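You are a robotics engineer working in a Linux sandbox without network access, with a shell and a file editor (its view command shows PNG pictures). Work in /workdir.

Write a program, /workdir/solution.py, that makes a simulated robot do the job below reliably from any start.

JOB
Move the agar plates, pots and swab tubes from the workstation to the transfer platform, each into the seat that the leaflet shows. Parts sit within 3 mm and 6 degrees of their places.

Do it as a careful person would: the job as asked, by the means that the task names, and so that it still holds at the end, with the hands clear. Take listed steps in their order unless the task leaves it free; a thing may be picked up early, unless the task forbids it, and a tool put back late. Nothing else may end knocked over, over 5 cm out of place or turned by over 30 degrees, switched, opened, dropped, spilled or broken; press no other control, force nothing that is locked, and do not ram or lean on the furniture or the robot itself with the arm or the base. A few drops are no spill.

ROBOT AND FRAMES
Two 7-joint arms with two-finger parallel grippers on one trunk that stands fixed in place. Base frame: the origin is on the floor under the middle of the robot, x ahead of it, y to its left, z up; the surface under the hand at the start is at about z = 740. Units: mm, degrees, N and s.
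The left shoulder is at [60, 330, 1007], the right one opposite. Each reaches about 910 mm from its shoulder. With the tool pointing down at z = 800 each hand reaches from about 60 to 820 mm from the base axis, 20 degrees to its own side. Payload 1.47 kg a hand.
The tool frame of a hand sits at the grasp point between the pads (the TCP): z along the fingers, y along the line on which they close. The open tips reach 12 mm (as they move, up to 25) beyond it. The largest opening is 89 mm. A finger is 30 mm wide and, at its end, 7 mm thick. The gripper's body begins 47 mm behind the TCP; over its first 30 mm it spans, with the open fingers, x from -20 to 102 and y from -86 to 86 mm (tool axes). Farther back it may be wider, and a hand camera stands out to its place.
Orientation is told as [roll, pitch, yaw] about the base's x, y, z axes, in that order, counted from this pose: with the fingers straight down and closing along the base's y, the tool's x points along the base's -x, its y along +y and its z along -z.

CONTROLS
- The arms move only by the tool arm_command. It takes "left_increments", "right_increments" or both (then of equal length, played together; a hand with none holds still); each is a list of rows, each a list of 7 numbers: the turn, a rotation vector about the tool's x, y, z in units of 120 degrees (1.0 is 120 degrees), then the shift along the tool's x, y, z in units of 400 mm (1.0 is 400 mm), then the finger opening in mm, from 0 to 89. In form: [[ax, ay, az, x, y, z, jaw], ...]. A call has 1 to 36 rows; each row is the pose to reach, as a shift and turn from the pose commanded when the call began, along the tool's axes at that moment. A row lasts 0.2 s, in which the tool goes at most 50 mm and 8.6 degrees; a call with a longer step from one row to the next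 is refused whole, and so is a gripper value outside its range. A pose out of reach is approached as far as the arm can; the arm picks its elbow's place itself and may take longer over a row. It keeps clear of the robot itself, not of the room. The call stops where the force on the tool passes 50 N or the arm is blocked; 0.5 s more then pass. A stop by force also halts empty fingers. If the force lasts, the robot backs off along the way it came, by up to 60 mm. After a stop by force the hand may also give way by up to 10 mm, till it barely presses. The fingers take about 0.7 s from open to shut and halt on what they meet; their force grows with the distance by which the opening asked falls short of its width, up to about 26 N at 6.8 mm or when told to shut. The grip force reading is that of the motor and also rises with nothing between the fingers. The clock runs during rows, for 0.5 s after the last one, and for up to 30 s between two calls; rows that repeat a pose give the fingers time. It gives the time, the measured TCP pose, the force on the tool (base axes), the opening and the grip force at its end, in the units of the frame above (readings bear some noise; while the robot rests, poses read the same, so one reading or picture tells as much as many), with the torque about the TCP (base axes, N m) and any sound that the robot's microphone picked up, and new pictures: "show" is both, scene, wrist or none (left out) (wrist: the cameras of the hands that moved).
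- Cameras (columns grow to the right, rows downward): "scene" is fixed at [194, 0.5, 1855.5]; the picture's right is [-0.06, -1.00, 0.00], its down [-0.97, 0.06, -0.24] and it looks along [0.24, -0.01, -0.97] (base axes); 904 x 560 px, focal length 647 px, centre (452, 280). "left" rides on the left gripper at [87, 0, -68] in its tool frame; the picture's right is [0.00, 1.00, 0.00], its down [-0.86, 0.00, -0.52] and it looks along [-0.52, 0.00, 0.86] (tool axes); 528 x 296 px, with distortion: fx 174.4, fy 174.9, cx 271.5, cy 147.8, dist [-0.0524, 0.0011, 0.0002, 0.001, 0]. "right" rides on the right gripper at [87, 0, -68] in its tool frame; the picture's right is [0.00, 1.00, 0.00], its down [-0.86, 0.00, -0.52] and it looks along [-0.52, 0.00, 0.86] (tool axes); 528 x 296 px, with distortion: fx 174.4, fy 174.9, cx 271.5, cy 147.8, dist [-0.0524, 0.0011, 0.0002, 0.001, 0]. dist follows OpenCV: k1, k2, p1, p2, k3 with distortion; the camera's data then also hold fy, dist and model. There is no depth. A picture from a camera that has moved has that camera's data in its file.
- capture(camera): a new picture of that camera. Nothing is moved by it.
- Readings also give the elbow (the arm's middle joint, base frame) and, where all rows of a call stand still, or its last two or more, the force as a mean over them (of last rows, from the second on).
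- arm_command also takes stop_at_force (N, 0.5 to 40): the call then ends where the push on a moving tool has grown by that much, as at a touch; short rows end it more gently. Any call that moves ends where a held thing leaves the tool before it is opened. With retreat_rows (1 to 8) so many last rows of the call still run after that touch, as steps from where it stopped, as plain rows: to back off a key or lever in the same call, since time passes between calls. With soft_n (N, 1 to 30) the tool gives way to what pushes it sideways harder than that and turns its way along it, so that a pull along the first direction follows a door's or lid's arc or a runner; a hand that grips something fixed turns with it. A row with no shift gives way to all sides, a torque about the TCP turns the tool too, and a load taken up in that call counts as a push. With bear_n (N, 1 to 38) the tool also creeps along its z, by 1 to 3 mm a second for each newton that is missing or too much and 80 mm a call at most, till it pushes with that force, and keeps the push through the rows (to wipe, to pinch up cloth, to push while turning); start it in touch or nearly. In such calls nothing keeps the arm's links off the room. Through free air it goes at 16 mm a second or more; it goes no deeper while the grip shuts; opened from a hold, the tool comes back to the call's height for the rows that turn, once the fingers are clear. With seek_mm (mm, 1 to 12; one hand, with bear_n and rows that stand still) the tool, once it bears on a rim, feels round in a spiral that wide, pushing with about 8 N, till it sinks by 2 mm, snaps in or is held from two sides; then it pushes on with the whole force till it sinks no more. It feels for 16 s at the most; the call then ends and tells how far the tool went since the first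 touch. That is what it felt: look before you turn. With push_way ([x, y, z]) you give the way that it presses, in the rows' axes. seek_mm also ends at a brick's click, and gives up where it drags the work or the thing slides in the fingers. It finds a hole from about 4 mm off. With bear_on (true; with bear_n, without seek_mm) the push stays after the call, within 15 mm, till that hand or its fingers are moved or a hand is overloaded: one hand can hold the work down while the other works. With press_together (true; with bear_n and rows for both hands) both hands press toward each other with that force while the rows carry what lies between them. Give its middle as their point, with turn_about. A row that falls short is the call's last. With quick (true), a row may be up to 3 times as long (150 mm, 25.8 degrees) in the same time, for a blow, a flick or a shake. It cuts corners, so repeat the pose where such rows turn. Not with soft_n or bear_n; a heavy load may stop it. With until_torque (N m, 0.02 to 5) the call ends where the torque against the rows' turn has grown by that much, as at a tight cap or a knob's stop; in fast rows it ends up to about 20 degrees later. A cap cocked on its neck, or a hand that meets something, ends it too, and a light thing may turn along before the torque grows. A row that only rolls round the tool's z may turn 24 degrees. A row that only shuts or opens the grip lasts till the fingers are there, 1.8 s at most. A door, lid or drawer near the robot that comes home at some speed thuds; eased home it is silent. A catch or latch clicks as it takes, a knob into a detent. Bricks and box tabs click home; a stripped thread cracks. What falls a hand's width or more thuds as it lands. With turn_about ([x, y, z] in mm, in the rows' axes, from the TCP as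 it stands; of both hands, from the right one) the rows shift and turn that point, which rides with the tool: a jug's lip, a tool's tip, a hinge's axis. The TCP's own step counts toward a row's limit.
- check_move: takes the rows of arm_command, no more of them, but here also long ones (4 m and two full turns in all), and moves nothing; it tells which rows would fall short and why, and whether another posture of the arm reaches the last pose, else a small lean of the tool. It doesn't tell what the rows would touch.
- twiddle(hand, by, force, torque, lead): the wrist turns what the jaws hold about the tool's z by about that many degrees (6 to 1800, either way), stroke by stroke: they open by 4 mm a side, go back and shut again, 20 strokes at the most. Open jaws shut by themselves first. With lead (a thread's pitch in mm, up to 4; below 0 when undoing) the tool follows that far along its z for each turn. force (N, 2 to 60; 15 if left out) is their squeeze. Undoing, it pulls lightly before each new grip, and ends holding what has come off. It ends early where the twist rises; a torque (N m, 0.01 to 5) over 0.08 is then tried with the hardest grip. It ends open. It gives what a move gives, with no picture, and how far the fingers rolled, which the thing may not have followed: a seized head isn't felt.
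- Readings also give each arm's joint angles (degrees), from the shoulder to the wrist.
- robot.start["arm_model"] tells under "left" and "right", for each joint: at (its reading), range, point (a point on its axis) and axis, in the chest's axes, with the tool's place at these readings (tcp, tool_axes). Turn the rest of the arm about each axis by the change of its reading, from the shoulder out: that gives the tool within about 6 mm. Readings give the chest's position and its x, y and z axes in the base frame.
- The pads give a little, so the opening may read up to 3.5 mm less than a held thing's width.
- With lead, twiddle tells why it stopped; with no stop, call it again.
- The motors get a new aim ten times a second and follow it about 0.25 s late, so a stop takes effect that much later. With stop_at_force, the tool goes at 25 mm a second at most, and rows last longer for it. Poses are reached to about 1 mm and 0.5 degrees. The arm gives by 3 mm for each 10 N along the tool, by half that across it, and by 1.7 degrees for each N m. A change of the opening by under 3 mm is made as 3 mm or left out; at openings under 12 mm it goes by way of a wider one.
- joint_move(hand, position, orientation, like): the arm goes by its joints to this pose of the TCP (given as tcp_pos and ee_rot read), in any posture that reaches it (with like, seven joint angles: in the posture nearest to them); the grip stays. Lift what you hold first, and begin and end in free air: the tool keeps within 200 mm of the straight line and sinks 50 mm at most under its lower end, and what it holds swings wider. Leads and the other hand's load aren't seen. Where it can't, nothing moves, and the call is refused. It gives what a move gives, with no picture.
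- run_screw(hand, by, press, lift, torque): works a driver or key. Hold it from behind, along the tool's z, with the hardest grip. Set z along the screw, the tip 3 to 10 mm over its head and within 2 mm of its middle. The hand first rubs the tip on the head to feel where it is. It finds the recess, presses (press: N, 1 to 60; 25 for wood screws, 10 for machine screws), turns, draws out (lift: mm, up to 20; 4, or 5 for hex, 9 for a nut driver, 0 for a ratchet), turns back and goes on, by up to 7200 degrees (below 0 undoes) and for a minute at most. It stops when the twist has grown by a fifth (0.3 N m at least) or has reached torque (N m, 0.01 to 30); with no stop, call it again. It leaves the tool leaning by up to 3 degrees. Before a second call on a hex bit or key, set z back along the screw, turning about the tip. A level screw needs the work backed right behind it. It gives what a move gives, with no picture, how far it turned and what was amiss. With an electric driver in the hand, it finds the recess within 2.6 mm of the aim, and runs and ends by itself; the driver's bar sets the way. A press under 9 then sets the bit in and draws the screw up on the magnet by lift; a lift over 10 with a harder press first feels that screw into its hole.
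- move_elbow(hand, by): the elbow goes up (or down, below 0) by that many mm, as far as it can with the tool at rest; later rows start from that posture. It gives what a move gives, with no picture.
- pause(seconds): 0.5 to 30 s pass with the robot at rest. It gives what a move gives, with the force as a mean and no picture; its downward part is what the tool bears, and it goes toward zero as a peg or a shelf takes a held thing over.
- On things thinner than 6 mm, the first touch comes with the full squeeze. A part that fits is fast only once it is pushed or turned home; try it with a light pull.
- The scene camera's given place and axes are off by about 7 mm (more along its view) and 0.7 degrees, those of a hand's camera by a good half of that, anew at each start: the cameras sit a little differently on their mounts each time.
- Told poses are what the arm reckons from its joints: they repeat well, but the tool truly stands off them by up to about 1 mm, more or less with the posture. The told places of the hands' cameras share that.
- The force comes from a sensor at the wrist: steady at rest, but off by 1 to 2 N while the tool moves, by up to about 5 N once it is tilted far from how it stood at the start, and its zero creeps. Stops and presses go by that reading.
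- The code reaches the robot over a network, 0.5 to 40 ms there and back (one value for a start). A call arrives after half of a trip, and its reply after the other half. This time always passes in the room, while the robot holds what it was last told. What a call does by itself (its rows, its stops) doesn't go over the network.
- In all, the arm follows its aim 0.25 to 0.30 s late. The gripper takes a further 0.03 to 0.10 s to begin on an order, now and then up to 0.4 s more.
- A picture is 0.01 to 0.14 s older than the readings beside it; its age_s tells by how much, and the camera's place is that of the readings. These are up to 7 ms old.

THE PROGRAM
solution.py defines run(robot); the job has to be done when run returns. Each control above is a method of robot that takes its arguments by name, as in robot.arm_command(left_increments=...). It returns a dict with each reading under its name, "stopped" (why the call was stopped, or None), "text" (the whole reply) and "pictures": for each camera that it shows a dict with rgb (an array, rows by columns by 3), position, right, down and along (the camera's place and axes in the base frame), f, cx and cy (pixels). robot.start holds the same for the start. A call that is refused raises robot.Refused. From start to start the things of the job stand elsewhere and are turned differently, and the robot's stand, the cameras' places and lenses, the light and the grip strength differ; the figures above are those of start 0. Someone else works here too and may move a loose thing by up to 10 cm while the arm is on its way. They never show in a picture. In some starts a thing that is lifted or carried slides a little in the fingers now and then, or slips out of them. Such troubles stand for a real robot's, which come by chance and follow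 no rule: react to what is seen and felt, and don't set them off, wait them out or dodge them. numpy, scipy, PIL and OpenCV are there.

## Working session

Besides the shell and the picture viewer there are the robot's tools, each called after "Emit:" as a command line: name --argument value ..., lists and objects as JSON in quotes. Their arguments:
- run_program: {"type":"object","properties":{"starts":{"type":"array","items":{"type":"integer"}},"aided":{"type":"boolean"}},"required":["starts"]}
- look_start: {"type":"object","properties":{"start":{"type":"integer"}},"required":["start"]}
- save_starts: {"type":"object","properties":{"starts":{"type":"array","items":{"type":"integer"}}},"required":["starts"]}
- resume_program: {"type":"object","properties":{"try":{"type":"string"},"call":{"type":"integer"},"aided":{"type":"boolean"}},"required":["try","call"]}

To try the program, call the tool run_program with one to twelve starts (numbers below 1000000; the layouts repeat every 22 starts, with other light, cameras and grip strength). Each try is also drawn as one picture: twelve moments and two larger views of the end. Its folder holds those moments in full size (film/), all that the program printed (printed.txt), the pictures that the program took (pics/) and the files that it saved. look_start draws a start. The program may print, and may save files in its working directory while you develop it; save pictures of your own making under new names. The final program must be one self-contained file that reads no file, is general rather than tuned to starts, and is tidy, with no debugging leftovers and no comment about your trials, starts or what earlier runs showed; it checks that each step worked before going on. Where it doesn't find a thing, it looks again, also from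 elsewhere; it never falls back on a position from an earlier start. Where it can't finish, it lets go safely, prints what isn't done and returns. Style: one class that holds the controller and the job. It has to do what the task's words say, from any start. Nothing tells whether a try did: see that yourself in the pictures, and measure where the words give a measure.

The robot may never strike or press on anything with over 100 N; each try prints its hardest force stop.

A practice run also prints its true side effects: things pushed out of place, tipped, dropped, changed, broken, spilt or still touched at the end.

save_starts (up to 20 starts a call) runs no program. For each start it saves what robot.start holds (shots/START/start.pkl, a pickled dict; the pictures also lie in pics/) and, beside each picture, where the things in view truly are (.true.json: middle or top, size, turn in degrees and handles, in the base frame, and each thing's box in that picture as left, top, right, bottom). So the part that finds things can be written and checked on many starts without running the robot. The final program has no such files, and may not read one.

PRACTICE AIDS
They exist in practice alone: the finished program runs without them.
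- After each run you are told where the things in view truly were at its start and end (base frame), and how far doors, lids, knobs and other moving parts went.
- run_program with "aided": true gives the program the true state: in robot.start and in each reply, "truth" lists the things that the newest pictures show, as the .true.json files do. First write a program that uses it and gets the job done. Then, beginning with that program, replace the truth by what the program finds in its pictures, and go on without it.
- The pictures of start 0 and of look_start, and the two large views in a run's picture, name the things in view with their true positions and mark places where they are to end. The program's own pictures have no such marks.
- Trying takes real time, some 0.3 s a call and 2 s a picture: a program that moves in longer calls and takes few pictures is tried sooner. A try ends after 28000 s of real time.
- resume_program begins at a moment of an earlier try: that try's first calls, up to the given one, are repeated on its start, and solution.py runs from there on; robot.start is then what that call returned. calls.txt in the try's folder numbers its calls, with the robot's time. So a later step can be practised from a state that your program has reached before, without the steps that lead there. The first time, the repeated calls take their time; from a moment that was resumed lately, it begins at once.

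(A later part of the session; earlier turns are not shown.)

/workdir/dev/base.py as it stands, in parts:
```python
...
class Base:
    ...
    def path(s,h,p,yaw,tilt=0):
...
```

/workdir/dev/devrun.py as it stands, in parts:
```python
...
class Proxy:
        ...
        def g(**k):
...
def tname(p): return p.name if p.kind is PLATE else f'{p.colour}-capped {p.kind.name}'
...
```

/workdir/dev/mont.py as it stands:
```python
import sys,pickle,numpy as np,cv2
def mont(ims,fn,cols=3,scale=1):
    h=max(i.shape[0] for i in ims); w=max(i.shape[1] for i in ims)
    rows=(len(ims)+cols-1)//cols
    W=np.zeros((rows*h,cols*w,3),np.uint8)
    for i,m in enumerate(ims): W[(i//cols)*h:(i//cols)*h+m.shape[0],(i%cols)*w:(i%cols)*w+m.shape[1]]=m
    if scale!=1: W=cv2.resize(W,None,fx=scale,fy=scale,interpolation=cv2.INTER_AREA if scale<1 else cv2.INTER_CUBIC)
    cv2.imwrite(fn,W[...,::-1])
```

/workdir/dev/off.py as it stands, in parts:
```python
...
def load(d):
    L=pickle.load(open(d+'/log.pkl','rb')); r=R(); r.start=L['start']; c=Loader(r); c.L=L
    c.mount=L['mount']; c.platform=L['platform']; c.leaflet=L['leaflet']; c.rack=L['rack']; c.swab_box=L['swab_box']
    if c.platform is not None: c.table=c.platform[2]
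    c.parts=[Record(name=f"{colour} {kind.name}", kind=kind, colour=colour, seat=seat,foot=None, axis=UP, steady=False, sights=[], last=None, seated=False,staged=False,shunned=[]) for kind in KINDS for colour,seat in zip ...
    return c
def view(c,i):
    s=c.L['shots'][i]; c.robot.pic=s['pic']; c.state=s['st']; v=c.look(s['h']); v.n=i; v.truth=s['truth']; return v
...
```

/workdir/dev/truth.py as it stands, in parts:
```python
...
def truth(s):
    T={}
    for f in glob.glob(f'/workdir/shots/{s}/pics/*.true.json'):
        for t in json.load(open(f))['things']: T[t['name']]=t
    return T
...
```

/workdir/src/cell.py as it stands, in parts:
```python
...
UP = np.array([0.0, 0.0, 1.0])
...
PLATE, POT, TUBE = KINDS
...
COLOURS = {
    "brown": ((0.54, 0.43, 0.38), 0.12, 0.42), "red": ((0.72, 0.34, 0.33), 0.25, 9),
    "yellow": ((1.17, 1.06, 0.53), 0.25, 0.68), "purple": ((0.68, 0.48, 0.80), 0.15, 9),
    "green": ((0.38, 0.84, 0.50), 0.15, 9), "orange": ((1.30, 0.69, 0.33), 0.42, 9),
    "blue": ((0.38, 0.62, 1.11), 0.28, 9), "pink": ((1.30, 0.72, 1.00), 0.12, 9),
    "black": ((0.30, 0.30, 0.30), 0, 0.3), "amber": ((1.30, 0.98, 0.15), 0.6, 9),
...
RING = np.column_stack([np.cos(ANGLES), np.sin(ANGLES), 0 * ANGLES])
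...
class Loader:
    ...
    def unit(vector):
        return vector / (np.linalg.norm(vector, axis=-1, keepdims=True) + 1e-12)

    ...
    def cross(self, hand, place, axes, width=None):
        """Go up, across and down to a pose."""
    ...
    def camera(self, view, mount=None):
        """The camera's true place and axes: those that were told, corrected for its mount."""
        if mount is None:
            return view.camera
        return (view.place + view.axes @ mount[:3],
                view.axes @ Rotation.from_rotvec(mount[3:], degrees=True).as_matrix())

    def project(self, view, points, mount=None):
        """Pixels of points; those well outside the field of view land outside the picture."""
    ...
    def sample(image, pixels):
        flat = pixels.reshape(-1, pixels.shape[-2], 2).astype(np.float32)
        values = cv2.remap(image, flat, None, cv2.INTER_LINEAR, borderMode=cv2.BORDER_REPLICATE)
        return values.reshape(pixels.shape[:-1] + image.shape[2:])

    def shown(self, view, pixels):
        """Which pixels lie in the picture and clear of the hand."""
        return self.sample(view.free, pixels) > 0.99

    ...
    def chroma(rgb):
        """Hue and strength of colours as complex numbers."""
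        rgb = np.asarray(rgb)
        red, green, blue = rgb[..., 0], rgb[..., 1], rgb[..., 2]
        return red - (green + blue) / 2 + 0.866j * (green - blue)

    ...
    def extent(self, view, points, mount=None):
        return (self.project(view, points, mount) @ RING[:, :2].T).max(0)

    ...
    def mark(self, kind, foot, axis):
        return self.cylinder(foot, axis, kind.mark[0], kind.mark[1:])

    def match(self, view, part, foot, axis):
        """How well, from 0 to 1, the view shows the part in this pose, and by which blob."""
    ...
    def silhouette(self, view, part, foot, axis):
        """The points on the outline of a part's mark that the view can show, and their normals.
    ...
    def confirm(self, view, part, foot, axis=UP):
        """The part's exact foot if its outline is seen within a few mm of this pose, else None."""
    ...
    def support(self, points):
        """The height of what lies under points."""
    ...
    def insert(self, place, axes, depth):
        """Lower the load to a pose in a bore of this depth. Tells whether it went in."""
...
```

```bash
cd /workdir && cat dev/devrun.py dev/rep.sh dev/ed.py dev/off.py dev/dbg.py dev/sh.py; cat solution.py; ls runs; ls
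```

```text
import sys,time,pickle,traceback,numpy as np
import cell
np.set_printoptions(suppress=True,linewidth=200)
from cell import *
class Proxy:
    def __init__(s,r,log): s.r=r; s.start=r.start; s.Refused=r.Refused; s.log=log; s.n=0; s.truth={}; s.pic=None
    def __getattr__(s,name):
        f=getattr(s.r,name)
        def g(**k):
            s.n+=1
            try: o=f(**k)
            except s.Refused as e:
                s.log(f'REFUSED {name} {str(e)[:300]}'); raise
            for t in o.get('truth') or []: s.truth[t['name']]=t
            if name=='capture': s.pic=o['pictures'][k['camera']]
            if o.get('stopped') and 'stop_at_force' not in k and 'sank' not in o['stopped']: s.log(f'STOPPED {name} {o["stopped"]}')
            return o
        return g
def tname(p): return p.name if p.kind is PLATE else f'{p.colour}-capped {p.kind.name}'
class Dev(Loader):
    def __init__(s,robot):
        s.f=open('dev.txt','w'); s.shots=[]; s.t0=time.process_time()
        super().__init__(Proxy(robot,s.log))
    def log(s,*a):
        print(f'[{s.robot.n} {s.state["clock"]:.0f}s cpu{time.process_time()-s.t0:.0f}]',*a,file=s.f,flush=True)
    def look(s,hand):
        v=super().look(hand); v.n=len(s.shots)
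        s.shots.append(dict(h=hand,pic=s.robot.pic,st={k:x for k,x in s.state.items() if k not in('pictures','truth','text','arm_model')},truth=dict(s.robot.truth),load=s.load and (s.load.part.name,s.load.foot,s.load.axis),call=s.robot.n))
        return v
    def err(s,p,foot=None,axis=None):
        t=s.robot.truth.get(tname(p))
        if foot is None: foot,axis=p.foot,p.axis
        if foot is None: return f'{p.name}: MISSING'
        c=foot+axis*p.kind.height/2
        if not t: return f'{p.name}: {c.round(1)} tilt {s.angle(axis,UP):.0f}'
        return f'{p.name}: err {(c-t["centre"]).round(1)} tilt {s.angle(axis,UP):.0f}/{t["tilt"]} {"steady" if p.steady else "ASKEW"} n{len(p.sights)}'
    def cross(s,hand,place,axes,width=None):
        try: super().cross(hand,place,axes,width)
        except Setback as e:
            s.log('CROSS FAIL',hand,s.polar(hand,place,axes).round(),s.polar_now(hand).round(),np.round(s.state[hand+'_joint angles']),e); raise
    def calibrate(s,hand,views,settled):
        ok=super().calibrate(hand,views,settled); s.log('calib',hand,len(views),ok,s.platform.round(1),s.mount[hand].round(2),s.agree); return ok
    def align(s,views,*a):
        x,n=super().align(views,*a); s.agree=n/len(views); return x,n
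    def read_plan(s,views):
        p=super().read_plan(views); s.log('plan',len(views),p and [q.colour for q in p]); return p
    def save(s):
        st={k:v for k,v in s.robot.start.items()}
        pickle.dump(dict(start=st,shots=s.shots,mount=s.mount,platform=s.platform,leaflet=s.leaflet,rack=s.rack,swab_box=s.swab_box),open('log.pkl','wb'))
    def survey(s):
        super().survey()
        s.log('leaflet',s.leaflet.round(1),'rack',s.rack.round(1),'box',s.swab_box and (s.swab_box.centre.round(),s.swab_box.half.round()))
        for p in s.parts: s.log('  ',s.err(p))
    def plan(s,part,*a,**k):
        m=super().plan(part,*a,**k)
        s.log('PLAN',part.name,part.foot.round(),m and (m.load.hand,m.load.lean,'spin %.0f merit %.1f play %d'%(m.pick.spin,m.pick.merit,m.pick.play),'seat' if m.seats else m.foot.round())); return m
    def sight(s,hand,part):
        try: r=super().sight(hand,part)
        finally: s.log('  sight',len(s.shots)-1,s.err(part))
        return r
    def rel(s,tag):
        l=s.load
        if not s.robot.truth: return
        s.robot.capture(camera=l.hand); t=s.robot.truth[tname(l.part)]; p,R=s.pose(l.hand)
        d=(np.array(t['centre'])-p)@R-(l.foot+l.axis*l.part.kind.height/2)
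        s.log('  ',tag,'rel(tool)',d.round(1),'tilt',t['tilt'],'SLID' if np.linalg.norm(d)>2.5 or t['tilt']>2 else '')
    def insert(s,place,axes,depth):
        s.rel('over'); n=s.robot.n; r=super().insert(place,axes,depth)
        s.log('   insert',r,(s.pose(s.load.hand)[0]-place).round(1),'calls',s.robot.n-n); return r
    def slide(s,hand,place,*a,**k):
        if 'bear_n' in k: s.log('   SEEK' if 'seek_mm' in k else '   PRESS')
        return super().slide(hand,place,*a,**k)
    def sits(s,view,part):
        r=super().sits(view,part)
        if not r and sys._getframe(1).f_code.co_name=='advance': s.log('   NOT SITTING',view.n,part.name)
        return r
    def follow_others(s,view,target):
        old=[p.foot for p in s.parts]; r=super().follow_others(view,target)
        for p,o in zip(s.parts,old):
            if p.foot is not o: s.log('   OTHER MOVED',view.n,o.round(),s.err(p))
        return r
    def search(s,part):
        try: super().search(part)
        finally: s.log('  SEARCHED',len(s.shots)-1,s.err(part),s.robot.truth.get(tname(part),{}).get('centre'))
    def inspect(s):
        super().inspect(); s.log('inspect',[p.name for p in s.parts if not p.seated])
    def advance(s,part):
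        try: super().advance(part)
        except Setback as e: s.log('SETBACK',e); raise
    def result(s):
        s.robot.capture(camera='scene'); out=[]
        for p in s.parts:
            t=s.robot.truth.get(tname(p))
            if t:
                e=np.array(t['centre'])-s.seat(p)-UP*p.kind.height/2
                out.append(f"{p.colour[:3]}{e.round().astype(int).tolist()}t{t['tilt']}"+('' if p.seated else '!'))
        s.log('RESULT',' '.join(out))
def run(robot):
    d=Dev(robot)
    try:
        d.run(); d.result()
    except Exception: d.log(traceback.format_exc())
    d.save()
#!/bin/bash
# usage: rep.sh NNN
for d in /workdir/runs/$1_*; do echo "== $(basename $d)"; grep -E "SETBACK|SLID|SEEK|PRESS|NOT SIT|OTHER|SEARCHED|STOPPED|REFUSED|FAIL|MISSING|RESULT|Error|File|None|False|inspect \['" $d/dev.txt | sed 's/ cpu[0-9]*//' | cut -c1-${2:-190} | head -${3:-30}; done
class Ed:
    def __init__(s,f='/workdir/src/cell.py'): s.f=f; s.s=open(f).read()
    def rep(s,a,b):
        assert s.s.count(a)==1,(s.s.count(a),a)
        s.s=s.s.replace(a,b)
    def between(s,a,b,new):
        assert s.s.count(a)==1,(s.s.count(a),a)
        i=s.s.index(a); j=s.s.index(b,i)
        s.s=s.s[:i]+new+s.s[j:]
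    def done(s): open(s.f,'w').write(s.s); compile(s.s,s.f,'exec')
import sys,pickle,numpy as np,time
sys.path.insert(0,'/workdir/src'); sys.path.insert(0,'/workdir/dev')
from cell import *
from devrun import tname
np.set_printoptions(suppress=True,linewidth=160)
class R:
    Refused=KeyError
    def capture(s,camera): return {'pictures':{camera:s.pic}}
def load(d):
    L=pickle.load(open(d+'/log.pkl','rb')); r=R(); r.start=L['start']; c=Loader(r); c.L=L
    c.mount=L['mount']; c.platform=L['platform']; c.leaflet=L['leaflet']; c.rack=L['rack']; c.swab_box=L['swab_box']
    if c.platform is not None: c.table=c.platform[2]
    c.parts=[Record(name=f"{colour} {kind.name}", kind=kind, colour=colour, seat=seat,foot=None, axis=UP, steady=False, sights=[], last=None, seated=False,staged=False,shunned=[]) for kind in KINDS for colour,seat in zip(kind.colours[::-1],kind.seats[::-1])]
    return c
def view(c,i):
    s=c.L['shots'][i]; c.robot.pic=s['pic']; c.state=s['st']; v=c.look(s['h']); v.n=i; v.truth=s['truth']; return v
def err(c,p,T):
    t=T.get(tname(p))
    if p.foot is None: return f'{p.name}: MISSING'
    m=p.foot+p.axis*p.kind.height/2
    return f'{p.name}: err {(m-t["centre"]).round(1)} tilt {c.angle(p.axis,UP):.0f}/{t["tilt"]} {"steady" if p.steady else "ASKEW"} {[b.view.n for b in p.sights]}'
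import sys; sys.path.insert(0,'/workdir/dev')
from off import *
from mont import mont
def crop(c,i,name,half=70,z=3):
    v=view(c,i); p=[q for q in c.parts if q.name.startswith(name)][0]; t=v.truth[tname(p)]
    foot=np.array(t['centre'])-UP*p.kind.height/2
    px=c.project(v,c.mark(p.kind,foot,UP)); m=np.clip(px.mean(0).astype(int),[half,half],[528-half,296-half])
    im=c.L['shots'][i]['pic']['rgb']; im=(255*(im/255.)**0.7).astype(np.uint8)
    im=cv2.resize(im,None,fx=z,fy=z,interpolation=cv2.INTER_CUBIC)
    f=lambda q:np.round((q+0.5)*z-0.5).astype(np.int32)
    if t['tilt']<3: cv2.polylines(im,[cv2.convexHull(f(px))],True,(255,255,255),1)
    for b in c.blobs(v,p.colour):
        cv2.polylines(im,[f(b.outline)],True,(255,0,0),1)
        for q,ok in zip(b.outline[(b.outline@RING[:,:2].T).argmax(0)],b.valid):
            if ok: cv2.circle(im,tuple(f(q)),2,(0,255,255),-1)
    im=im[(m[1]-half)*z:(m[1]+half)*z,(m[0]-half)*z:(m[0]+half)*z].copy()
    cv2.putText(im,f'{i} {name}',(4,16),0,0.55,(255,255,0),2); return im
if __name__=='__main__':
    c=load(sys.argv[1])
    mont([crop(c,int(a.split(':')[0]),a.split(':')[1].replace('_',' '),int((a+':65').split(':')[2])) for a in sys.argv[2:]],'/workdir/v/m.png',4)
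import sys,pickle,numpy as np,cv2
sys.path.insert(0,'/workdir/dev')
from mont import mont
L=pickle.load(open(sys.argv[1]+'/log.pkl','rb'))
idx=eval(sys.argv[2]) if len(sys.argv)>2 else range(len(L['shots']))
ims=[]
for i in idx:
    if i>=len(L['shots']): break
    im=L['shots'][i]['pic']['rgb'].copy(); cv2.putText(im,f"{i}{L['shots'][i]['h'][0]}",(4,16),0,0.55,(255,0,0),2); ims.append(im)
mont(ims,'/workdir/v/m.png',int(sys.argv[3]) if len(sys.argv)>3 else 3,float(sys.argv[4]) if len(sys.argv)>4 else 1)
import sys, time, pickle, traceback
sys.path.insert(0,'/workdir/src'); sys.path.insert(0,'/workdir/dev')
from devrun import run
003_start23
004_start0
005_start0
006_start0
007_start13
007_start16
007_start21
007_start3
007_start5
007_start7
008_start0
009_start0
009_start2
009_start6
010_start0
011_start0
012_start1
012_start2
012_start4
012_start6
dev
pics
runs
shots
solution.py
src
start0
v
```

```bash
cd /workdir && tail -30 runs/012_start4/dev.txt | cut -c1-220; echo; dev/rep.sh 012 200 22
```

```text
  File "/workdir/dev/devrun.py", line 88, in advance
    try: super().advance(part)
         ~~~~~~~~~~~~~~~^^^^^^
  File "/workdir/src/cell.py", line 1437, in advance
    self.put(move.foot, move.axis)
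    ~~~~~~~~^^^^^^^^^^^^^^^^^^^^^^
  File "/workdir/src/cell.py", line 1383, in put
    self.travel(hand, place + (depth + 22) * UP, axes)
    ~~~~~~~~~~~^^^^^^^^^^^^^^^^^^^^^^^^^^^^^^^^^^^^^^^
  File "/workdir/src/cell.py", line 447, in travel
    self.cross(hand, place, axes, width)
    ~~~~~~~~~~^^^^^^^^^^^^^^^^^^^^^^^^^^
  File "/workdir/dev/devrun.py", line 38, in cross
    try: super().cross(hand,place,axes,width)
         ~~~~~~~~~~~~~^^^^^^^^^^^^^^^^^^^^^^^
  File "/workdir/src/cell.py", line 462, in cross
    stopped = self.play(hand, *self.sweep(hand, corners), settle=1)
  File "/workdir/src/cell.py", line 381, in play
    self.state = self.robot.arm_command(**{hand + "_increments": rows}, **options)
                 ~~~~~~~~~~~~~~~~~~~~~~^^^^^^^^^^^^^^^^^^^^^^^^^^^^^^^^^^^^^^^^^^^
  File "/workdir/dev/devrun.py", line 11, in g
    try: o=f(**k)
           ~^^^^^
           ~~~~~~~~~~~~^^
Refused: row 1 steps farther than a row can; nothing moved


== 012_start1
[102 205s]    over rel(tool) [ 1.4 -0.1 -0.3] tilt 3 SLID
[132 248s]    SEEK
[243 448s] RESULT pur[0, -1, 1]t0 yel[0, 0, 1]t0 red[0, 0, 1]t0 bro[0, -1, 1]t0 blu[1, 1, 0]t0 ora[0, 1, 0]t0 gre[0, 1, 0]t0 gre[1, 0, 0]t0 bla[0, 1, 0]t0 pin[0, 1, 0]t0
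== 012_start2
[87 166s]    SEEK
[113 224s]    OTHER MOVED 32 [411.  88. 739.] orange pot: err [ -35.9 -135.1   -9.3] tilt 90/0 ASKEW n1
[118 234s]    OTHER MOVED 34 [363. -13. 766.] orange pot: err [ -24.4 -164.   -10.4] tilt 90/0 ASKEW n1
[130 254s]    over rel(tool) [ 2.7  1.  -0.5] tilt 1 SLID
[144 273s]    over rel(tool) [ 2.2  1.2 -1.3] tilt 1 SLID
[149 278s] STOPPED arm_command stopped in row 15 (right hand): the arm was blocked; the commanded pose is now the measured one
[149 282s] CROSS FAIL right [ -18.  226. 1047.    0.    0.   90.] [  -7.  303. 1007.   -0.    0.   85.] [-139.   46.  144.  140.  -26.   80.  120.] the right hand did not get where it should
[149 282s] SETBACK the right hand did not get where it should
[150 282s] STOPPED arm_command stopped in row 5 (right hand): the arm was blocked; the commanded pose is now the measured one
[150 284s] CROSS FAIL right [ -18.  226. 1047.    0.    0.   90.] [ -14.  256. 1032.   -1.   -0.   88.] [-145.   57.  149.  142.  -26.   90.  122.] the right hand did not get where it should
[150 284s] SETBACK the right hand did not get where it should
[151 284s] STOPPED arm_command stopped in row 3 (right hand): the arm was blocked (forearm on something outside); the commanded pose is now the measured one
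[151 286s] CROSS FAIL right [ -18.  226. 1047.    0.    0.   90.] [ -15.  247. 1036.   -1.    0.   89.] [-146.   58.  150.  142.  -25.   92.  123.] the right hand did not get where it should
[151 286s] SETBACK the right hand did not get where it should
[152 286s] STOPPED arm_command stopped in row 3 (right hand): the arm was blocked; the commanded pose is now the measured one
[152 287s] CROSS FAIL right [ -18.  226. 1047.    0.    0.   90.] [ -16.  240. 1039.   -1.    0.   89.] [-146.   60.  151.  142.  -25.   93.  123.] the right hand did not get where it should
[152 287s] SETBACK the right hand did not get where it should
[180 339s]    over rel(tool) [ 3.5  0.6 -1.2] tilt 0 SLID
[186 352s]   sight 47 orange pot: MISSING
[186 352s] SETBACK the orange pot is not where it was
[191 361s]   SEARCHED 49 orange pot: err [-1.1  0.  -0.2] tilt 0/0 steady n2 [412.0, 89.0, 775.0]
[206 386s] CROSS FAIL right [ 61. 704. 856.  -0. -30. 297.] [ 24. 640. 913.  -0.   0.  76.] [-131.  -42.  142.   74.   26.   72.   91.] the right hand finds no clear way
== 012_start4
[73 150s]    over rel(tool) [ 3.5 -0.3 -3.3] tilt 7 SLID
[104 205s]    over rel(tool) [ 2.5 -0.1 -0.4] tilt 0 SLID
[189 363s]    OTHER MOVED 48 [729.  51. 746.] green swab tube: err [ -78.9 -148.2   46.2] tilt 0/0 steady n1
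[200 381s]    over rel(tool) [-8.1  0.6 -4.3] tilt 13 SLID
[201 383s]    SEEK
[205 404s]    NOT SITTING 51 green pot
[209 410s]   SEARCHED 53 green pot: err [-1.   1.8  1.6] tilt 90/86 ASKEW n2 [724.0, -53.0, 759.0]
[209 410s] PLAN green pot [758. -53. 761.] None
[209 410s] PLAN pink swab tube [729.   7. 746.] None
[209 410s] PLAN green swab tube [650. -98. 792.] None
[209 410s] PLAN black swab tube [727.  95. 746.] None
[209 410s] SETBACK no way to take the green pot was found
[213 419s]   SEARCHED 55 green pot: err [-0.7  1.   0.7] tilt 90/86 ASKEW n2 [724.0, -53.0, 759.0]
[213 419s] PLAN green pot [759. -54. 760.] None
[213 419s] PLAN pink swab tube [729.   7. 746.] None
[213 419s] PLAN green swab tube [650. -98. 792.] None
[213 419s] PLAN black swab tube [727.  95. 746.] None
[213 419s] SETBACK no way to take the green pot was found
[217 428s]   SEARCHED 57 green pot: err [-0.5  1.5  0.4] tilt 90/86 ASKEW n2 [724.0, -53.0, 759.0]
[217 428s] PLAN green pot [759. -54. 759.] None
[217 428s] PLAN pink swab tube [729.   7. 746.] None
[217 428s] PLAN green swab tube [650. -98. 792.] None
== 012_start6
[55 128s] STOPPED arm_command stopped in row 14 (right hand): the held thing left the tool; the commanded pose is now the measured one
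[55 131s] CROSS FAIL right [-24. 543. 850.   0.  25. 184.] [  5. 480. 862.  -0.  25. 181.] [-10.   1.  15. 146.   3.   8.  -3.] the purple agar plate slipped out of the fingers
[55 131s] SETBACK the purple agar plate slipped out of the fingers
[64 152s]   SEARCHED 24 purple agar plate: err [ 0.1  0.3 -0.4] tilt 0/180 steady n1 [457.0, -269.0, 748.0]
[74 171s]    over rel(tool) [ 4.   0.2 -1.7] tilt 177 SLID
[75 173s]    SEEK
[79 184s]    NOT SITTING 27 purple agar plate
[82 189s]   SEARCHED 28 purple agar plate: err [-0.1  1.1 -4.4] tilt 0/177 steady n0 [557.0, -552.0, 804.0]
[105 230s] STOPPED arm_command stopped in row 8 (right hand): the held thing left the tool; the commanded pose is now the measured one
[105 233s] CROSS FAIL right [ -7. 501. 845.   0.   0.  67.] [ 24. 494. 858.  -0.   0. 127.] [ 15.  12.  10. 121.  -3.  46.  55.] the red agar plate slipped out of the fingers
[105 233s] SETBACK the red agar plate slipped out of the fingers
[110 240s]   SEARCHED 35 red agar plate: err [-1.1 -0.7 -3.3] tilt 11/9 ASKEW n2 [466.0, -101.0, 752.0]
[120 258s]    over rel(tool) [ 0.9 -0.7 -1.3] tilt 4 SLID
[177 354s]    over rel(tool) [-6.3 -0.   9.6] tilt 2 SLID
[178 356s]    SEEK
[182 376s]    SEEK
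[186 396s] CROSS FAIL right [ 10. 865. 893.  10.  47. 184.] [ -3. 590. 921.  -2.  35.  64.] [ 20.  44. -19.  67. -17.  90. 126.] the right hand finds no clear way
[186 396s] SETBACK the right hand finds no clear way
[186 396s] CROSS FAIL right [ 10. 865. 893.  10.  47. 184.] [ -3. 590. 921.  -2.  35.  64.] [ 20.  44. -19.  67. -17.  90. 126.] the right hand finds no clear way
[186 396s] SETBACK the right hand finds no clear way
[186 396s] CROSS FAIL right [ 10. 865. 893.  10.  47. 184.] [ -3. 590. 921.  -2.  35.  64.] [ 20.  44. -19.  67. -17.  90. 126.] the right hand finds no clear way
[186 396s] SETBACK the right hand finds no clear way
```

View /workdir/start0/pics/000_scene.png

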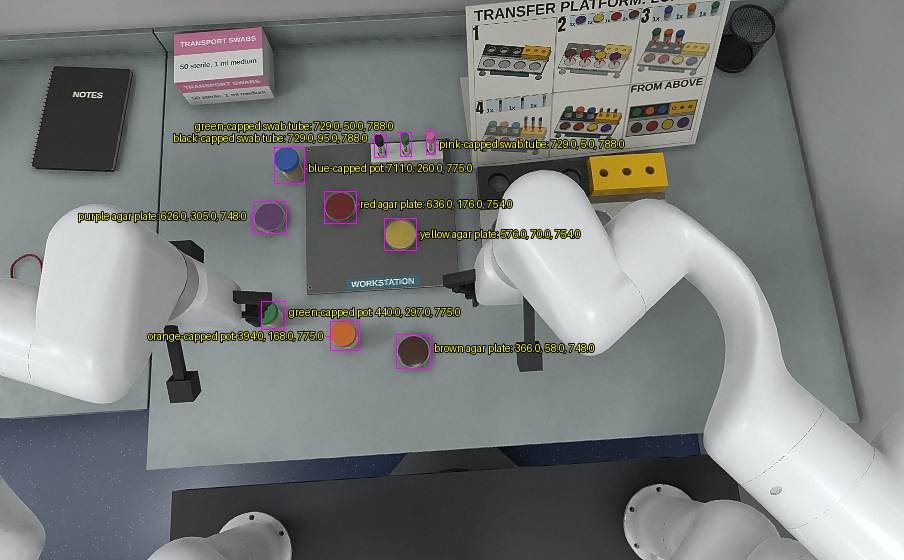

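```bash
cd /workdir && python - <<'E'
import pickle,numpy as np
for r in ['012_start2','012_start1']:
    L=pickle.load(open(f'runs/{r}/log.pkl','rb')); print(r,L['platform'].round())
    for i,s in enumerate(L['shots']):
        h=s['h']; st=s['st']
        if r.endswith('1') and i%3: continue
        p=np.array(st[h+'_tcp_pos']); d=p-[60,330 if h=='left' else -330,0]
        if i>14 and i<46: print(i,h[0],s['call'],'bear %.0f rad %.0f'%(np.degrees(np.arctan2(d[1],d[0])),np.hypot(*d[:2])),np.round(st[h+'_joint angles']).astype(int).tolist())
m=L['start']['arm_model']['right']
print({k:np.round(v,2).tolist() for k,v in m.items()})
E
sed -n 140,152p runs/012_start2/calls.txt | cut -c1-200; grep -n -A6 "PLAN green pot" runs/012_start4/dev.txt | head -12 | cut -c1-200; grep -B8 Traceback runs/012_start4/dev.txt | cut -c1-200
```

```text
012_start2 [ 557. -134.  739.    0.]
15 l 40 bear -0 rad 530 [-12, 8, 18, 111, -19, 57, 76]
16 l 42 bear -10 rad 655 [-16, 23, 29, 102, -20, 34, 13]
17 l 45 bear -25 rad 639 [1, 34, 30, 77, -8, 68, -60]
18 l 47 bear -40 rad 419 [-2, -13, 39, 127, 9, 63, -97]
19 l 49 bear -5 rad 628 [-12, 39, 23, 83, -16, 62, -106]
20 l 51 bear -5 rad 628 [-11, 43, 22, 85, -18, 55, -105]
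21 l 61 bear -50 rad 504 [11, 25, 42, 119, -24, 44, -102]
22 r 64 bear 40 rad 419 [22, 0, 18, 137, 0, 43, 111]
23 r 66 bear 40 rad 418 [23, 7, 17, 140, -4, 33, 113]
24 r 76 bear 9 rad 505 [8, 14, 1, 117, 0, 49, 119]
25 r 78 bear 49 rad 775 [40, 67, 27, 39, -28, 63, 8]
26 r 80 bear 49 rad 773 [38, 68, 27, 44, -28, 57, 8]
27 r 91 bear 17 rad 520 [-23, 11, 39, 130, -6, 26, -11]
28 l 94 bear -6 rad 765 [-2, 61, 17, 48, -13, 58, -10]
29 l 97 bear -6 rad 763 [-2, 63, 16, 52, -13, 51, -10]
30 l 107 bear -51 rad 503 [10, 17, 38, 133, -28, 20, 21]
31 r 111 bear 40 rad 418 [-52, -11, 91, 137, 16, 44, 98]
32 r 113 bear 40 rad 420 [-72, -19, 113, 138, 29, 38, 89]
33 r 116 bear 40 rad 421 [-69, -3, 109, 137, 4, 43, -73]
34 r 118 bear 40 rad 419 [-81, -14, 122, 138, 20, 36, -85]
35 r 121 bear 40 rad 420 [-72, -2, 112, 137, 2, 43, -72]
36 r 123 bear 40 rad 419 [-80, -14, 120, 138, 22, 36, -86]
37 r 134 bear 25 rad 551 [-124, -25, 146, 106, 17, 54, 104]
38 r 136 bear 40 rad 662 [-122, -48, 152, 70, 23, 68, 99]
39 r 138 bear 40 rad 663 [-121, -52, 151, 72, 25, 63, 98]
40 r 148 bear 32 rad 588 [-116, -34, 141, 95, 24, 59, 97]
41 l 156 bear 7 rad 507 [-29, 12, 22, 114, -5, 55, 46]
42 l 158 bear 7 rad 507 [-28, 16, 21, 118, -8, 48, 48]
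43 l 168 bear -32 rad 341 [2, -18, 31, 152, 13, 44, -128]
44 r 171 bear 59 rad 563 [-95, -24, 150, 100, 14, 60, 0]
45 r 173 bear 59 rad 563 [-95, -28, 150, 103, 17, 54, -3]
012_start1 [ 557. -235.  739.    0.]
15 l 40 bear -0 rad 530 [-1, 7, 6, 111, -17, 56, 74]
18 l 46 bear -40 rad 418 [-14, -16, 50, 127, 13, 64, -101]
21 r 61 bear -3 rad 498 [26, 14, -30, 119, 10, 49, 110]
24 l 77 bear -53 rad 529 [11, 22, 41, 127, -35, 24, 28]
27 r 92 bear 6 rad 500 [17, 13, -11, 119, 3, 48, 114]
30 r 106 bear 37 rad 400 [21, 2, 16, 143, -1, 35, 108]
33 r 121 bear 15 rad 514 [10, 16, 5, 115, -2, 50, 116]
36 r 136 bear 23 rad 537 [-12, 11, 33, 134, -23, 11, 20]
39 r 150 bear 9 rad 592 [2, 26, 8, 91, -4, 63, 122]
42 l 165 bear -53 rad 528 [16, 22, 40, 112, -18, 52, -85]
45 r 180 bear 15 rad 604 [3, 30, 16, 87, -8, 65, 120]
140 269.0 s arm_command
141 270.1 s arm_command
142 271.1 s arm_command
143 272.7 s arm_command
144 272.7 s capture
145 275.1 s arm_command
146 276.4 s arm_command
147 277.7 s arm_command
148 277.8 s capture
149 282.4 s arm_command
150 284.2 s arm_command
151 285.6 s arm_command
152 287.0 s arm_command
60:[183 346s cpu25] PLAN green pot [650. -55. 742.] ('right', 15, 'spin 274 merit 7.1 play 18', array([380., -90., 740.]))
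61-[185 353s cpu25]   sight 46 green pot: err [ 0.3 -5.6 -3.8] tilt 0/13 steady n4
62:[185 353s cpu25] PLAN green pot [651. -51. 740.] ('right', 0, 'spin 90 merit 8.3 play 18', 'seat')
63-[187 360s cpu26]   sight 47 green pot: err [-0.6 -3.6 -3.8] tilt 0/13 steady n4
64-[189 363s cpu26]    OTHER MOVED 48 [729.  51. 746.] green swab tube: err [ -78.9 -148.2   46.2] tilt 0/0 steady n1
65-[189 363s cpu26]   sight 48 green pot: err [-0.6 -1.8 -3.8] tilt 0/13 steady n4
66:[189 363s cpu26] PLAN green pot [650. -47. 740.] ('right', 0, 'spin 90 merit 11.0 play 18', 'seat')
67-[191 365s cpu26]   sight 49 green pot: err [-0.7 -3.5 -3.8] tilt 0/13 steady n4
68-[193 368s cpu26]   sight 50 green pot: err [ 0.4 -6.5 -3.8] tilt 0/13 steady n4
69-[200 381s cpu27]    over rel(tool) [-8.1  0.6 -4.3] tilt 13 SLID
70-[201 383s cpu27]    SEEK
71-[202 400s cpu27]    insert True [ 0.6 -5.1 11.6] calls 2
[243 493s cpu40] PLAN green swab tube [ 675. -109.  806.] ('right', 0, 'spin 90 merit 11.0 play 18', 'seat')
[245 494s cpu40]   sight 71 green swab tube: MISSING
[245 494s cpu40] SETBACK the green swab tube is not where it was
[249 503s cpu41]   SEARCHED 73 green swab tube: err [-0.6  1.9  0.2] tilt 0/0 steady n2 [729.0, 50.0, 788.0]
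[249 503s cpu41] PLAN green swab tube [728.  52. 746.] ('right', 15, 'spin 200 merit 9.6 play 18', 'seat')
[251 508s cpu41]   sight 74 green swab tube: err [-1.9  0.6  0.2] tilt 0/0 steady n2
[253 511s cpu41]   sight 75 green swab tube: err [-1.4  0.7  0.2] tilt 0/0 steady n2
[258 518s cpu41] REFUSED arm_command row 1 steps farther than a row can; nothing moved
[258 518s cpu41] Traceback (most recent call last):Traceback (most recent call last):
  File "<stdin>", line 10, in <module>
    return _wrapfunc(a, 'round', decimals=decimals, out=out)
    return _wrapit(obj, method, *args, **kwds)
    result = getattr(arr, method)(*args, **kwds)
numpy._core._exceptions._UFuncOutputCastingError: Cannot cast ufunc 'multiply' output from dtype('float64') to dtype('bool') with casting rule 'same_kind'
```

```bash
cd /workdir && grep -hE "PLAN .*plate|sight.*plate" runs/012_start1/dev.txt runs/012_start2/dev.txt runs/012_start4/dev.txt | sed 's/ cpu[0-9]*//; s/agar plate//; s/merit.*play//' | cut -c1-110 | head -60
```

```text
[46 85s] PLAN purple  [612. 100. 745.] ('right', 0, 'spin 210  18', 'seat')
[49 107s]   sight 19 purple : err [ 0.6 -1.6 -0.7] tilt 0/0 steady n4
[51 111s]   sight 20 purple : err [-0.4 -1.8 -0.7] tilt 0/0 steady n4
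[61 128s] PLAN yellow  [781. 202. 743.] ('left', 15, 'spin 174  18', array([380., -90., 739.]))
[65 136s]   sight 22 yellow : err [-0.  -1.2 -0.2] tilt 9/8 ASKEW n4
[67 140s]   sight 23 yellow : err [-0.2 -1.3  0.4] tilt 10/8 ASKEW n4
[77 156s] PLAN yellow  [379. -91. 739.] ('right', 0, 'spin 140  18', 'seat')
[80 165s]   sight 25 yellow : err [ 0.1 -0.2 -0.7] tilt 0/0 steady n0
[82 168s]   sight 26 yellow : err [-0.4  0.4 -0.7] tilt 0/0 steady n0
[92 183s] PLAN red  [547. -39. 746.] ('right', 0, 'spin 269  18', array([380., -90., 739.]))
[94 190s]   sight 28 red : err [-0.3 -1.2 -0.2] tilt 12/10 ASKEW n4
[96 193s]   sight 29 red : err [ 0.3 -1.2 -1. ] tilt 13/10 ASKEW n4
[106 210s] PLAN red  [381. -91. 739.] ('right', 0, 'spin 100  18', 'seat')
[109 212s]   sight 31 red : err [ 0.2  0.  -0.7] tilt 0/0 steady n0
[111 215s]   sight 32 red : err [ 0.4  0.5 -0.7] tilt 0/0 steady n0
[121 228s] PLAN brown  [619. 229. 745.] ('right', 25, 'spin 220  18', 'seat')
[123 233s]   sight 34 brown : err [ 0.  -1.3 -0.7] tilt 0/0 steady n4
[125 237s]   sight 35 brown : err [-0.1 -1.3 -0.7] tilt 0/0 steady n4
[47 85s] PLAN purple  [686. 275. 745.] ('left', 0, 'spin 60  18', array([380., -60., 739.]))
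[49 102s]   sight 19 purple : err [-1.   1.  -0.7] tilt 0/0 steady n4
[51 105s]   sight 20 purple : err [-0.3  2.2 -0.7] tilt 0/0 steady n4
[61 120s] PLAN purple  [379. -59. 739.] ('right', 0, 'spin 110  18', 'seat')
[64 128s]   sight 22 purple : err [ 0.2  1.4 -0.7] tilt 0/0 steady n0
[66 132s]   sight 23 purple : err [ 0.2  1.6 -0.7] tilt 0/0 steady n0
[76 145s] PLAN yellow  [565. 255. 745.] ('right', 15, 'spin 230  18', 'seat')
[78 151s]   sight 25 yellow : err [-0.6  0.1 -0.7] tilt 0/0 steady n4
[80 154s]   sight 26 yellow : err [-0.3  0.  -0.7] tilt 0/0 steady n4
[91 180s] PLAN red  [822. 245. 739.] ('left', 15, 'spin 160  18', array([380., -60., 739.]))
[94 188s]   sight 28 red : err [-0.8 -0.2 -0.7] tilt 0/0 steady n4
[97 193s]   sight 29 red : err [-1.3 -0.1 -0.7] tilt 0/0 steady n4
[107 208s] PLAN red  [380. -61. 739.] ('right', 0, 'spin 110  18', 'seat')
[111 221s]   sight 31 red : err [ 0.7  0.9 -0.7] tilt 0/0 steady n0
[113 224s]   sight 32 red : err [ 0.   2.6 -0.7] tilt 0/0 steady n0
[113 224s] PLAN red  [381. -58. 739.] ('right', 0, 'spin 290  18', 'seat')
[116 231s]   sight 33 red : err [ 0.8  0.1 -0.7] tilt 0/0 steady n1
[118 234s]   sight 34 red : err [ 0.8  0.1 -0.7] tilt 0/0 steady n2
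[118 234s] PLAN red  [382. -61. 739.] ('right', 0, 'spin 290  18', 'seat')
[121 237s]   sight 35 red : err [ 1.5 -1.  -0.7] tilt 0/0 steady n3
[123 240s]   sight 36 red : err [ 1.7 -1.  -0.7] tilt 0/0 steady n4
[134 259s] PLAN brown  [565.  98. 745.] ('right', 0, 'spin 110  18', 'seat')
[136 262s]   sight 38 brown : err [-0.1  3.4 -0.7] tilt 0/0 steady n4
[138 265s]   sight 39 brown : err [-0.4  3.  -0.7] tilt 0/0 steady n4
[46 86s] PLAN purple  [587. 154. 746.] ('right', 15, 'spin 220  18', 'seat')
[49 109s]   sight 19 purple : err [-1.5  0.6 -0.3] tilt 0/0 steady n4
[52 113s]   sight 20 purple : err [-1.7  0.6 -0.3] tilt 0/0 steady n4
[62 129s] PLAN yellow  [460. 255. 740.] ('right', 0, 'spin 120  18', 'seat')
[64 134s]   sight 22 yellow : err [-1.9  2.6 -3.3] tilt 0/7 steady n4
[67 138s]   sight 23 yellow : err [-2.4  3.1 -3.3] tilt 0/7 steady n4
[77 154s] PLAN red  [847. 124. 740.] ('left', 25, 'spin 170  18', array([380., -90., 740.]))
[81 165s]   sight 25 red : err [ 0.3 -1.3 -0.3] tilt 0/0 steady n4
[83 168s]   sight 26 red : err [ 0.3 -1.5 -0.3] tilt 0/0 steady n4
[93 185s] PLAN red  [380. -90. 740.] ('right', 0, 'spin 100  18', 'seat')
[96 194s]   sight 28 red : err [-0.7  1.4 -0.3] tilt 0/0 steady n0
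[98 197s]   sight 29 red : err [-0.9  2.3 -0.3] tilt 0/0 steady n0
[108 210s] PLAN brown  [551. 331. 740.] ('left', 0, 'spin 70  18', array([380., -90., 740.]))
[111 217s]   sight 31 brown : err [-0.1  0.4 -0.3] tilt 0/0 steady n4
[113 220s]   sight 32 brown : err [-0.1  0.5 -0.3] tilt 0/0 steady n4
[123 236s] PLAN brown  [380. -90. 740.] ('right', 0, 'spin 210  18', 'seat')
[126 246s]   sight 34 brown : err [-0.9 -0.7 -0.3] tilt 0/0 steady n0
[128 249s]   sight 35 brown : err [-0.8  0.5 -0.3] tilt 0/0 steady n0
```

```bash
cd /workdir && cat > /tmp/c.py <<'E'
import sys; sys.path.insert(0,'/workdir/dev')
from off import *
from mont import mont
def crop(c,i,name,half=50,z=4):
    v=view(c,i); p=[q for q in c.parts if q.name.startswith(name)][0]; t=v.truth[tname(p)]
    foot=np.array(t['centre'])-UP*p.kind.height/2
    px=c.project(v,c.mark(p.kind,foot,UP)); m=np.clip(px.mean(0).astype(int),[half,half],[528-half,296-half])
    im=c.L['shots'][i]['pic']['rgb']; im=(255*(im/255.)**0.7).astype(np.uint8)
    im=cv2.resize(im,None,fx=z,fy=z,interpolation=cv2.INTER_CUBIC)
    f=lambda q:np.round((q+0.5)*z-0.5).astype(np.int32)
    for q in cv2.convexHull(f(px))[:,0]: cv2.circle(im,tuple(int(a) for a in q),1,(0,255,255),-1)
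    im=im[(m[1]-half)*z:(m[1]+half)*z,(m[0]-half)*z:(m[0]+half)*z].copy()
    cv2.putText(im,f'{i} {name}',(4,16),0,0.55,(255,255,0),2); return im
c=load('runs/012_start2')
mont([crop(c,i,n) for i,n in [(39,'brown'),(32,'red'),(34,'red'),(23,'purple'),(26,'yellow'),(29,'red')]],'v/m.png',3)
E
python /tmp/c.py
```

```text
(no output)
```

View /workdir/v/m.png

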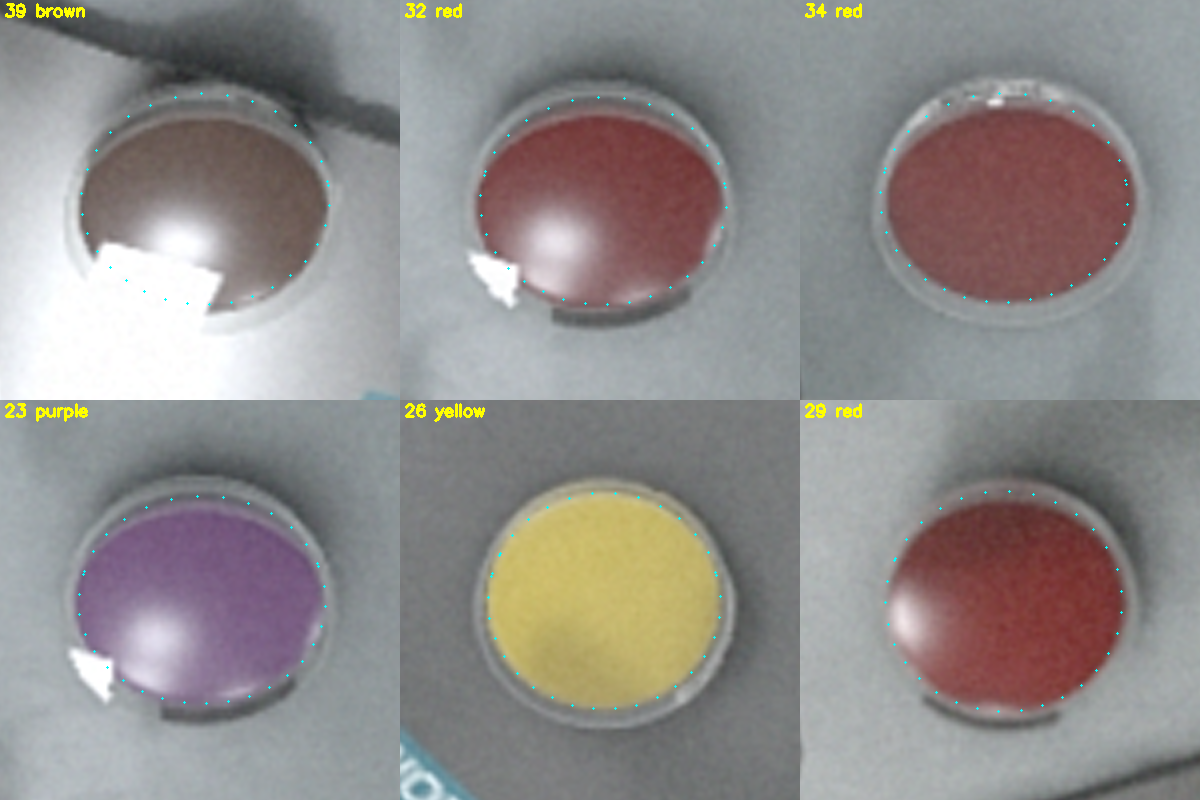

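```bash
cd /workdir && cat > /tmp/f.py <<'E'
import sys,glob; sys.path.insert(0,'/workdir/dev')
from off import *
from scipy.optimize import least_squares
D=[]
for r in sorted(glob.glob('runs/01[12]_*')):
    c=load(r)
    for i,s in enumerate(c.L['shots']):
        v=view(c,i)
        for p in c.parts:
            t=v.truth.get(tname(p))
            if p.kind is not PLATE or not t or t['tilt']>0: continue
            foot=np.array(t['centre'])-UP*8
            if np.linalg.norm(foot-v.place)>450: continue
            m,b=c.match(v,p,foot,UP)
            if m>0.6 and b.whole>0.95: D.append((c,v,p,foot,b))
print(len(D))
def mark(c,v,foot,x):
    w=c.unit((v.camera[0]-foot)*[1,1,0])
    return foot+RING*x[0]+np.outer(x[1]+x[2]*(RING@w),UP)
def res(x,S): return np.concatenate([(c.extent(v,mark(c,v,f,x))-b.extent)[b.valid] for c,v,p,f,b in S])
def obl(d): return np.degrees(np.arctan2(np.linalg.norm((d[1].camera[0]-d[3])[:2]),d[1].camera[0][2]-d[3][2]))
for name,S in [('all',D),('near',[d for d in D if np.linalg.norm(d[3]-d[1].place)<220]),('far',[d for d in D if np.linalg.norm(d[3]-d[1].place)>=220])]+[(k,[d for d in D if d[2].colour==k]) for k in PLATE.colours]+[(f'obl{a}',[d for d in D if a<=obl(d)<a+15]) for a in (0,15,30,45)]:
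    if len(S)<4: continue
    o=least_squares(res,[26,12,2],args=(S,),loss='cauchy',f_scale=0.6)
    print(name,len(S),o.x.round(2),np.abs(o.fun).mean().round(2),np.abs(res([26.1,10,0],S)).mean().round(2))
E
python /tmp/f.py
```

```text
391
all 391 [25.96 10.34  0.67] 0.76 0.8
near 136 [26.06 10.7   0.68] 0.86 0.89
far 255 [25.8  10.1   0.57] 0.69 0.75
brown 128 [25.26 10.47  0.73] 0.81 1.09
red 115 [25.84 10.59  0.48] 0.62 0.68
yellow 79 [26.4   9.53 -0.39] 0.53 0.59
purple 69 [26.3   9.77  0.54] 0.66 0.67
obl0 42 [26.07 11.19  1.1 ] 0.69 0.7
obl15 119 [26.08 10.52  0.47] 0.69 0.7
obl30 139 [25.74 10.37  0.5 ] 0.75 0.83
obl45 86 [25.46 10.04  0.36] 0.8 0.92
```

```bash
cd /workdir && cat > /tmp/f.py <<'E'
import sys,glob; sys.path.insert(0,'/workdir/dev')
from off import *
D=[]
for r in sorted(glob.glob('runs/01[012]_*')):
    c=load(r)
    for i,s in enumerate(c.L['shots']):
        if i<19: continue
        v=view(c,i)
        for p in c.parts:
            t=v.truth.get(tname(p))
            if p.kind is not PLATE or not t or t['tilt']>0: continue
            foot=np.array(t['centre'])-UP*8
            if np.linalg.norm((foot-v.tool[0])[:2])>25 or np.linalg.norm(foot-v.tool[0])>110: continue
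            foot[2]=c.support(foot)
            D.append((c,v,p,foot))
print(len(D))
def obl(d): return np.degrees(np.arctan2(np.linalg.norm((d[1].camera[0]-d[3])[:2]),d[1].camera[0][2]-d[3][2]))
# radial profile of chroma at near / far / sides, in mm on plane z=10.4
rr=np.arange(18,32,0.25)
rows=[]
for c,v,p,foot in D:
    w=c.unit((v.camera[0]-foot)*[1,1,0]); s=np.cross(UP,w)
    tint=c.chroma(COLOURS[p.colour][0]); S=(c.chroma(v.image)*abs(tint)/tint).real.astype(np.float32)
    out=[]
    for a0 in (0,180,90,270):
        e=[]
        for a in np.radians(a0+np.array([-20,-10,0,10,20])):
            d=w*np.cos(a)+s*np.sin(a); px=c.project(v,foot+UP*10.4+np.outer(rr,d))
            if not c.shown(v,px).all(): continue
            pr=c.sample(S,px); g=pr[:-6]-pr[6:]; e.append(rr[3:-3][g.argmax()])
        out.append(np.median(e) if e else np.nan)
    rows.append((PLATE.colours.index(p.colour),obl((c,v,p,foot)),*out))
rows=np.array(rows)
for lo,hi in ((0,15),(15,25),(25,33),(33,50)):
  for k in range(4):
    R=rows[(rows[:,0]==k)&(rows[:,1]>=lo)&(rows[:,1]<hi)]
    if len(R): print(lo,hi,PLATE.colours[k],len(R),'near %.1f±%.1f far %.1f±%.1f side %.1f'%(np.nanmean(R[:,2]),np.nanstd(R[:,2]),np.nanmean(R[:,3]),np.nanstd(R[:,3]),np.nanmean(R[:,4:])))
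E
python /tmp/f.py
```

```text
84
0 15 brown 1 near 25.0±0.0 far 27.0±0.0 side 25.8
0 15 red 1 near 26.2±0.0 far 25.5±0.0 side 25.9
15 25 brown 1 near 25.2±0.0 far 26.8±0.0 side 26.0
15 25 red 12 near 23.4±2.8 far 25.2±2.3 side 25.9
15 25 yellow 3 near 26.1±0.2 far 26.2±0.1 side 26.2
15 25 purple 3 near 25.2±0.4 far 26.4±0.7 side 26.0
25 33 brown 12 near 24.2±1.0 far 25.6±1.8 side 25.7
25 33 red 13 near 24.1±0.8 far 26.9±0.9 side 26.1
25 33 yellow 5 near 25.5±0.5 far 26.4±0.6 side 26.2
25 33 purple 10 near 25.1±0.7 far 26.5±0.6 side 26.2
33 50 brown 5 near 23.1±4.1 far 24.5±3.8 side 25.5
33 50 yellow 6 near 27.1±1.7 far 24.8±1.4 side 24.3
33 50 purple 12 near 24.9±2.6 far 26.0±2.0 side 23.9
```

```bash
cd /workdir && sed -i '/^# radial profile/,$d' /tmp/f.py && cat >> /tmp/f.py <<'E'
for mk in [(26.1,9,10.4),(26,11,11.01),(25.8,12,12.01),(25.6,12,12.01),(25.8,12.7,12.71)]:
    PLATE.mark=mk; E=[]
    for c,v,p,foot in D:
        w=c.unit((v.camera[0]-foot)*[1,1,0]); s=np.cross(UP,w)
        f=c.confirm(v,p,foot)
        if f is not None: E.append(((f-foot)@w,(f-foot)@s,PLATE.colours.index(p.colour)))
    E=np.array(E); print(mk,len(E),'along %.2f±%.2f side %.2f±%.2f'%(E[:,0].mean(),E[:,0].std(),E[:,1].mean(),E[:,1].std()),'max',np.sort(np.hypot(E[:,0],E[:,1]))[-4:].round(1),[E[E[:,2]==k,0].mean().round(1) for k in range(4)])
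E
python /tmp/f.py
```

```text
84
(26.1, 9, 10.4) 70 along -0.89±0.79 side -0.37±0.69 max [2.6 2.8 3.  4.2] [np.float64(-0.7), np.float64(-1.1), np.float64(-0.4), np.float64(-1.0)]
(26, 11, 11.01) 70 along -0.29±0.80 side -0.38±0.69 max [2.  2.3 2.4 3.8] [np.float64(-0.2), np.float64(-0.6), np.float64(0.3), np.float64(-0.4)]
(25.8, 12, 12.01) 70 along 0.24±0.97 side -0.37±0.68 max [1.8 1.9 2.7 4.8] [np.float64(-0.0), np.float64(-0.0), np.float64(0.9), np.float64(0.3)]
(25.6, 12, 12.01) 71 along 0.26±1.00 side -0.39±0.68 max [1.8 2.3 3.  4.7] [np.float64(0.1), np.float64(0.0), np.float64(0.9), np.float64(0.3)]
(25.8, 12.7, 12.71) 71 along 0.70±0.98 side -0.37±0.67 max [2.3 2.4 2.8 4. ] [np.float64(0.6), np.float64(0.4), np.float64(1.3), np.float64(0.8)]
```

```bash
cd /workdir && sed -i '/^for mk in/,$d' /tmp/f.py && cat >> /tmp/f.py <<'E'
from mont import mont
PLATE.mark=(26,11,11.6); ims=[]
for c,v,p,foot in D:
    f=c.confirm(v,p,foot)
    if f is None or np.linalg.norm(f-foot)>2.5:
        im=c.L['shots'][v.n]['pic']['rgb']; px=c.project(v,c.mark(p.kind,foot,UP)); m=np.clip(px.mean(0).astype(int),60,[468,236])
        im=cv2.resize(im[m[1]-60:m[1]+60,m[0]-60:m[0]+60],None,fx=2,fy=2)
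        cv2.putText(im,f'{v.n} {p.colour} {"sil" if c.silhouette(v,p,foot,UP) is None else f is not None and (f-foot).round(1)[:2]}',(2,14),0,0.45,(255,255,0),1); ims.append(im)
mont(ims,'v/m.png',6)
E
python /tmp/f.py
```

```text
84
```

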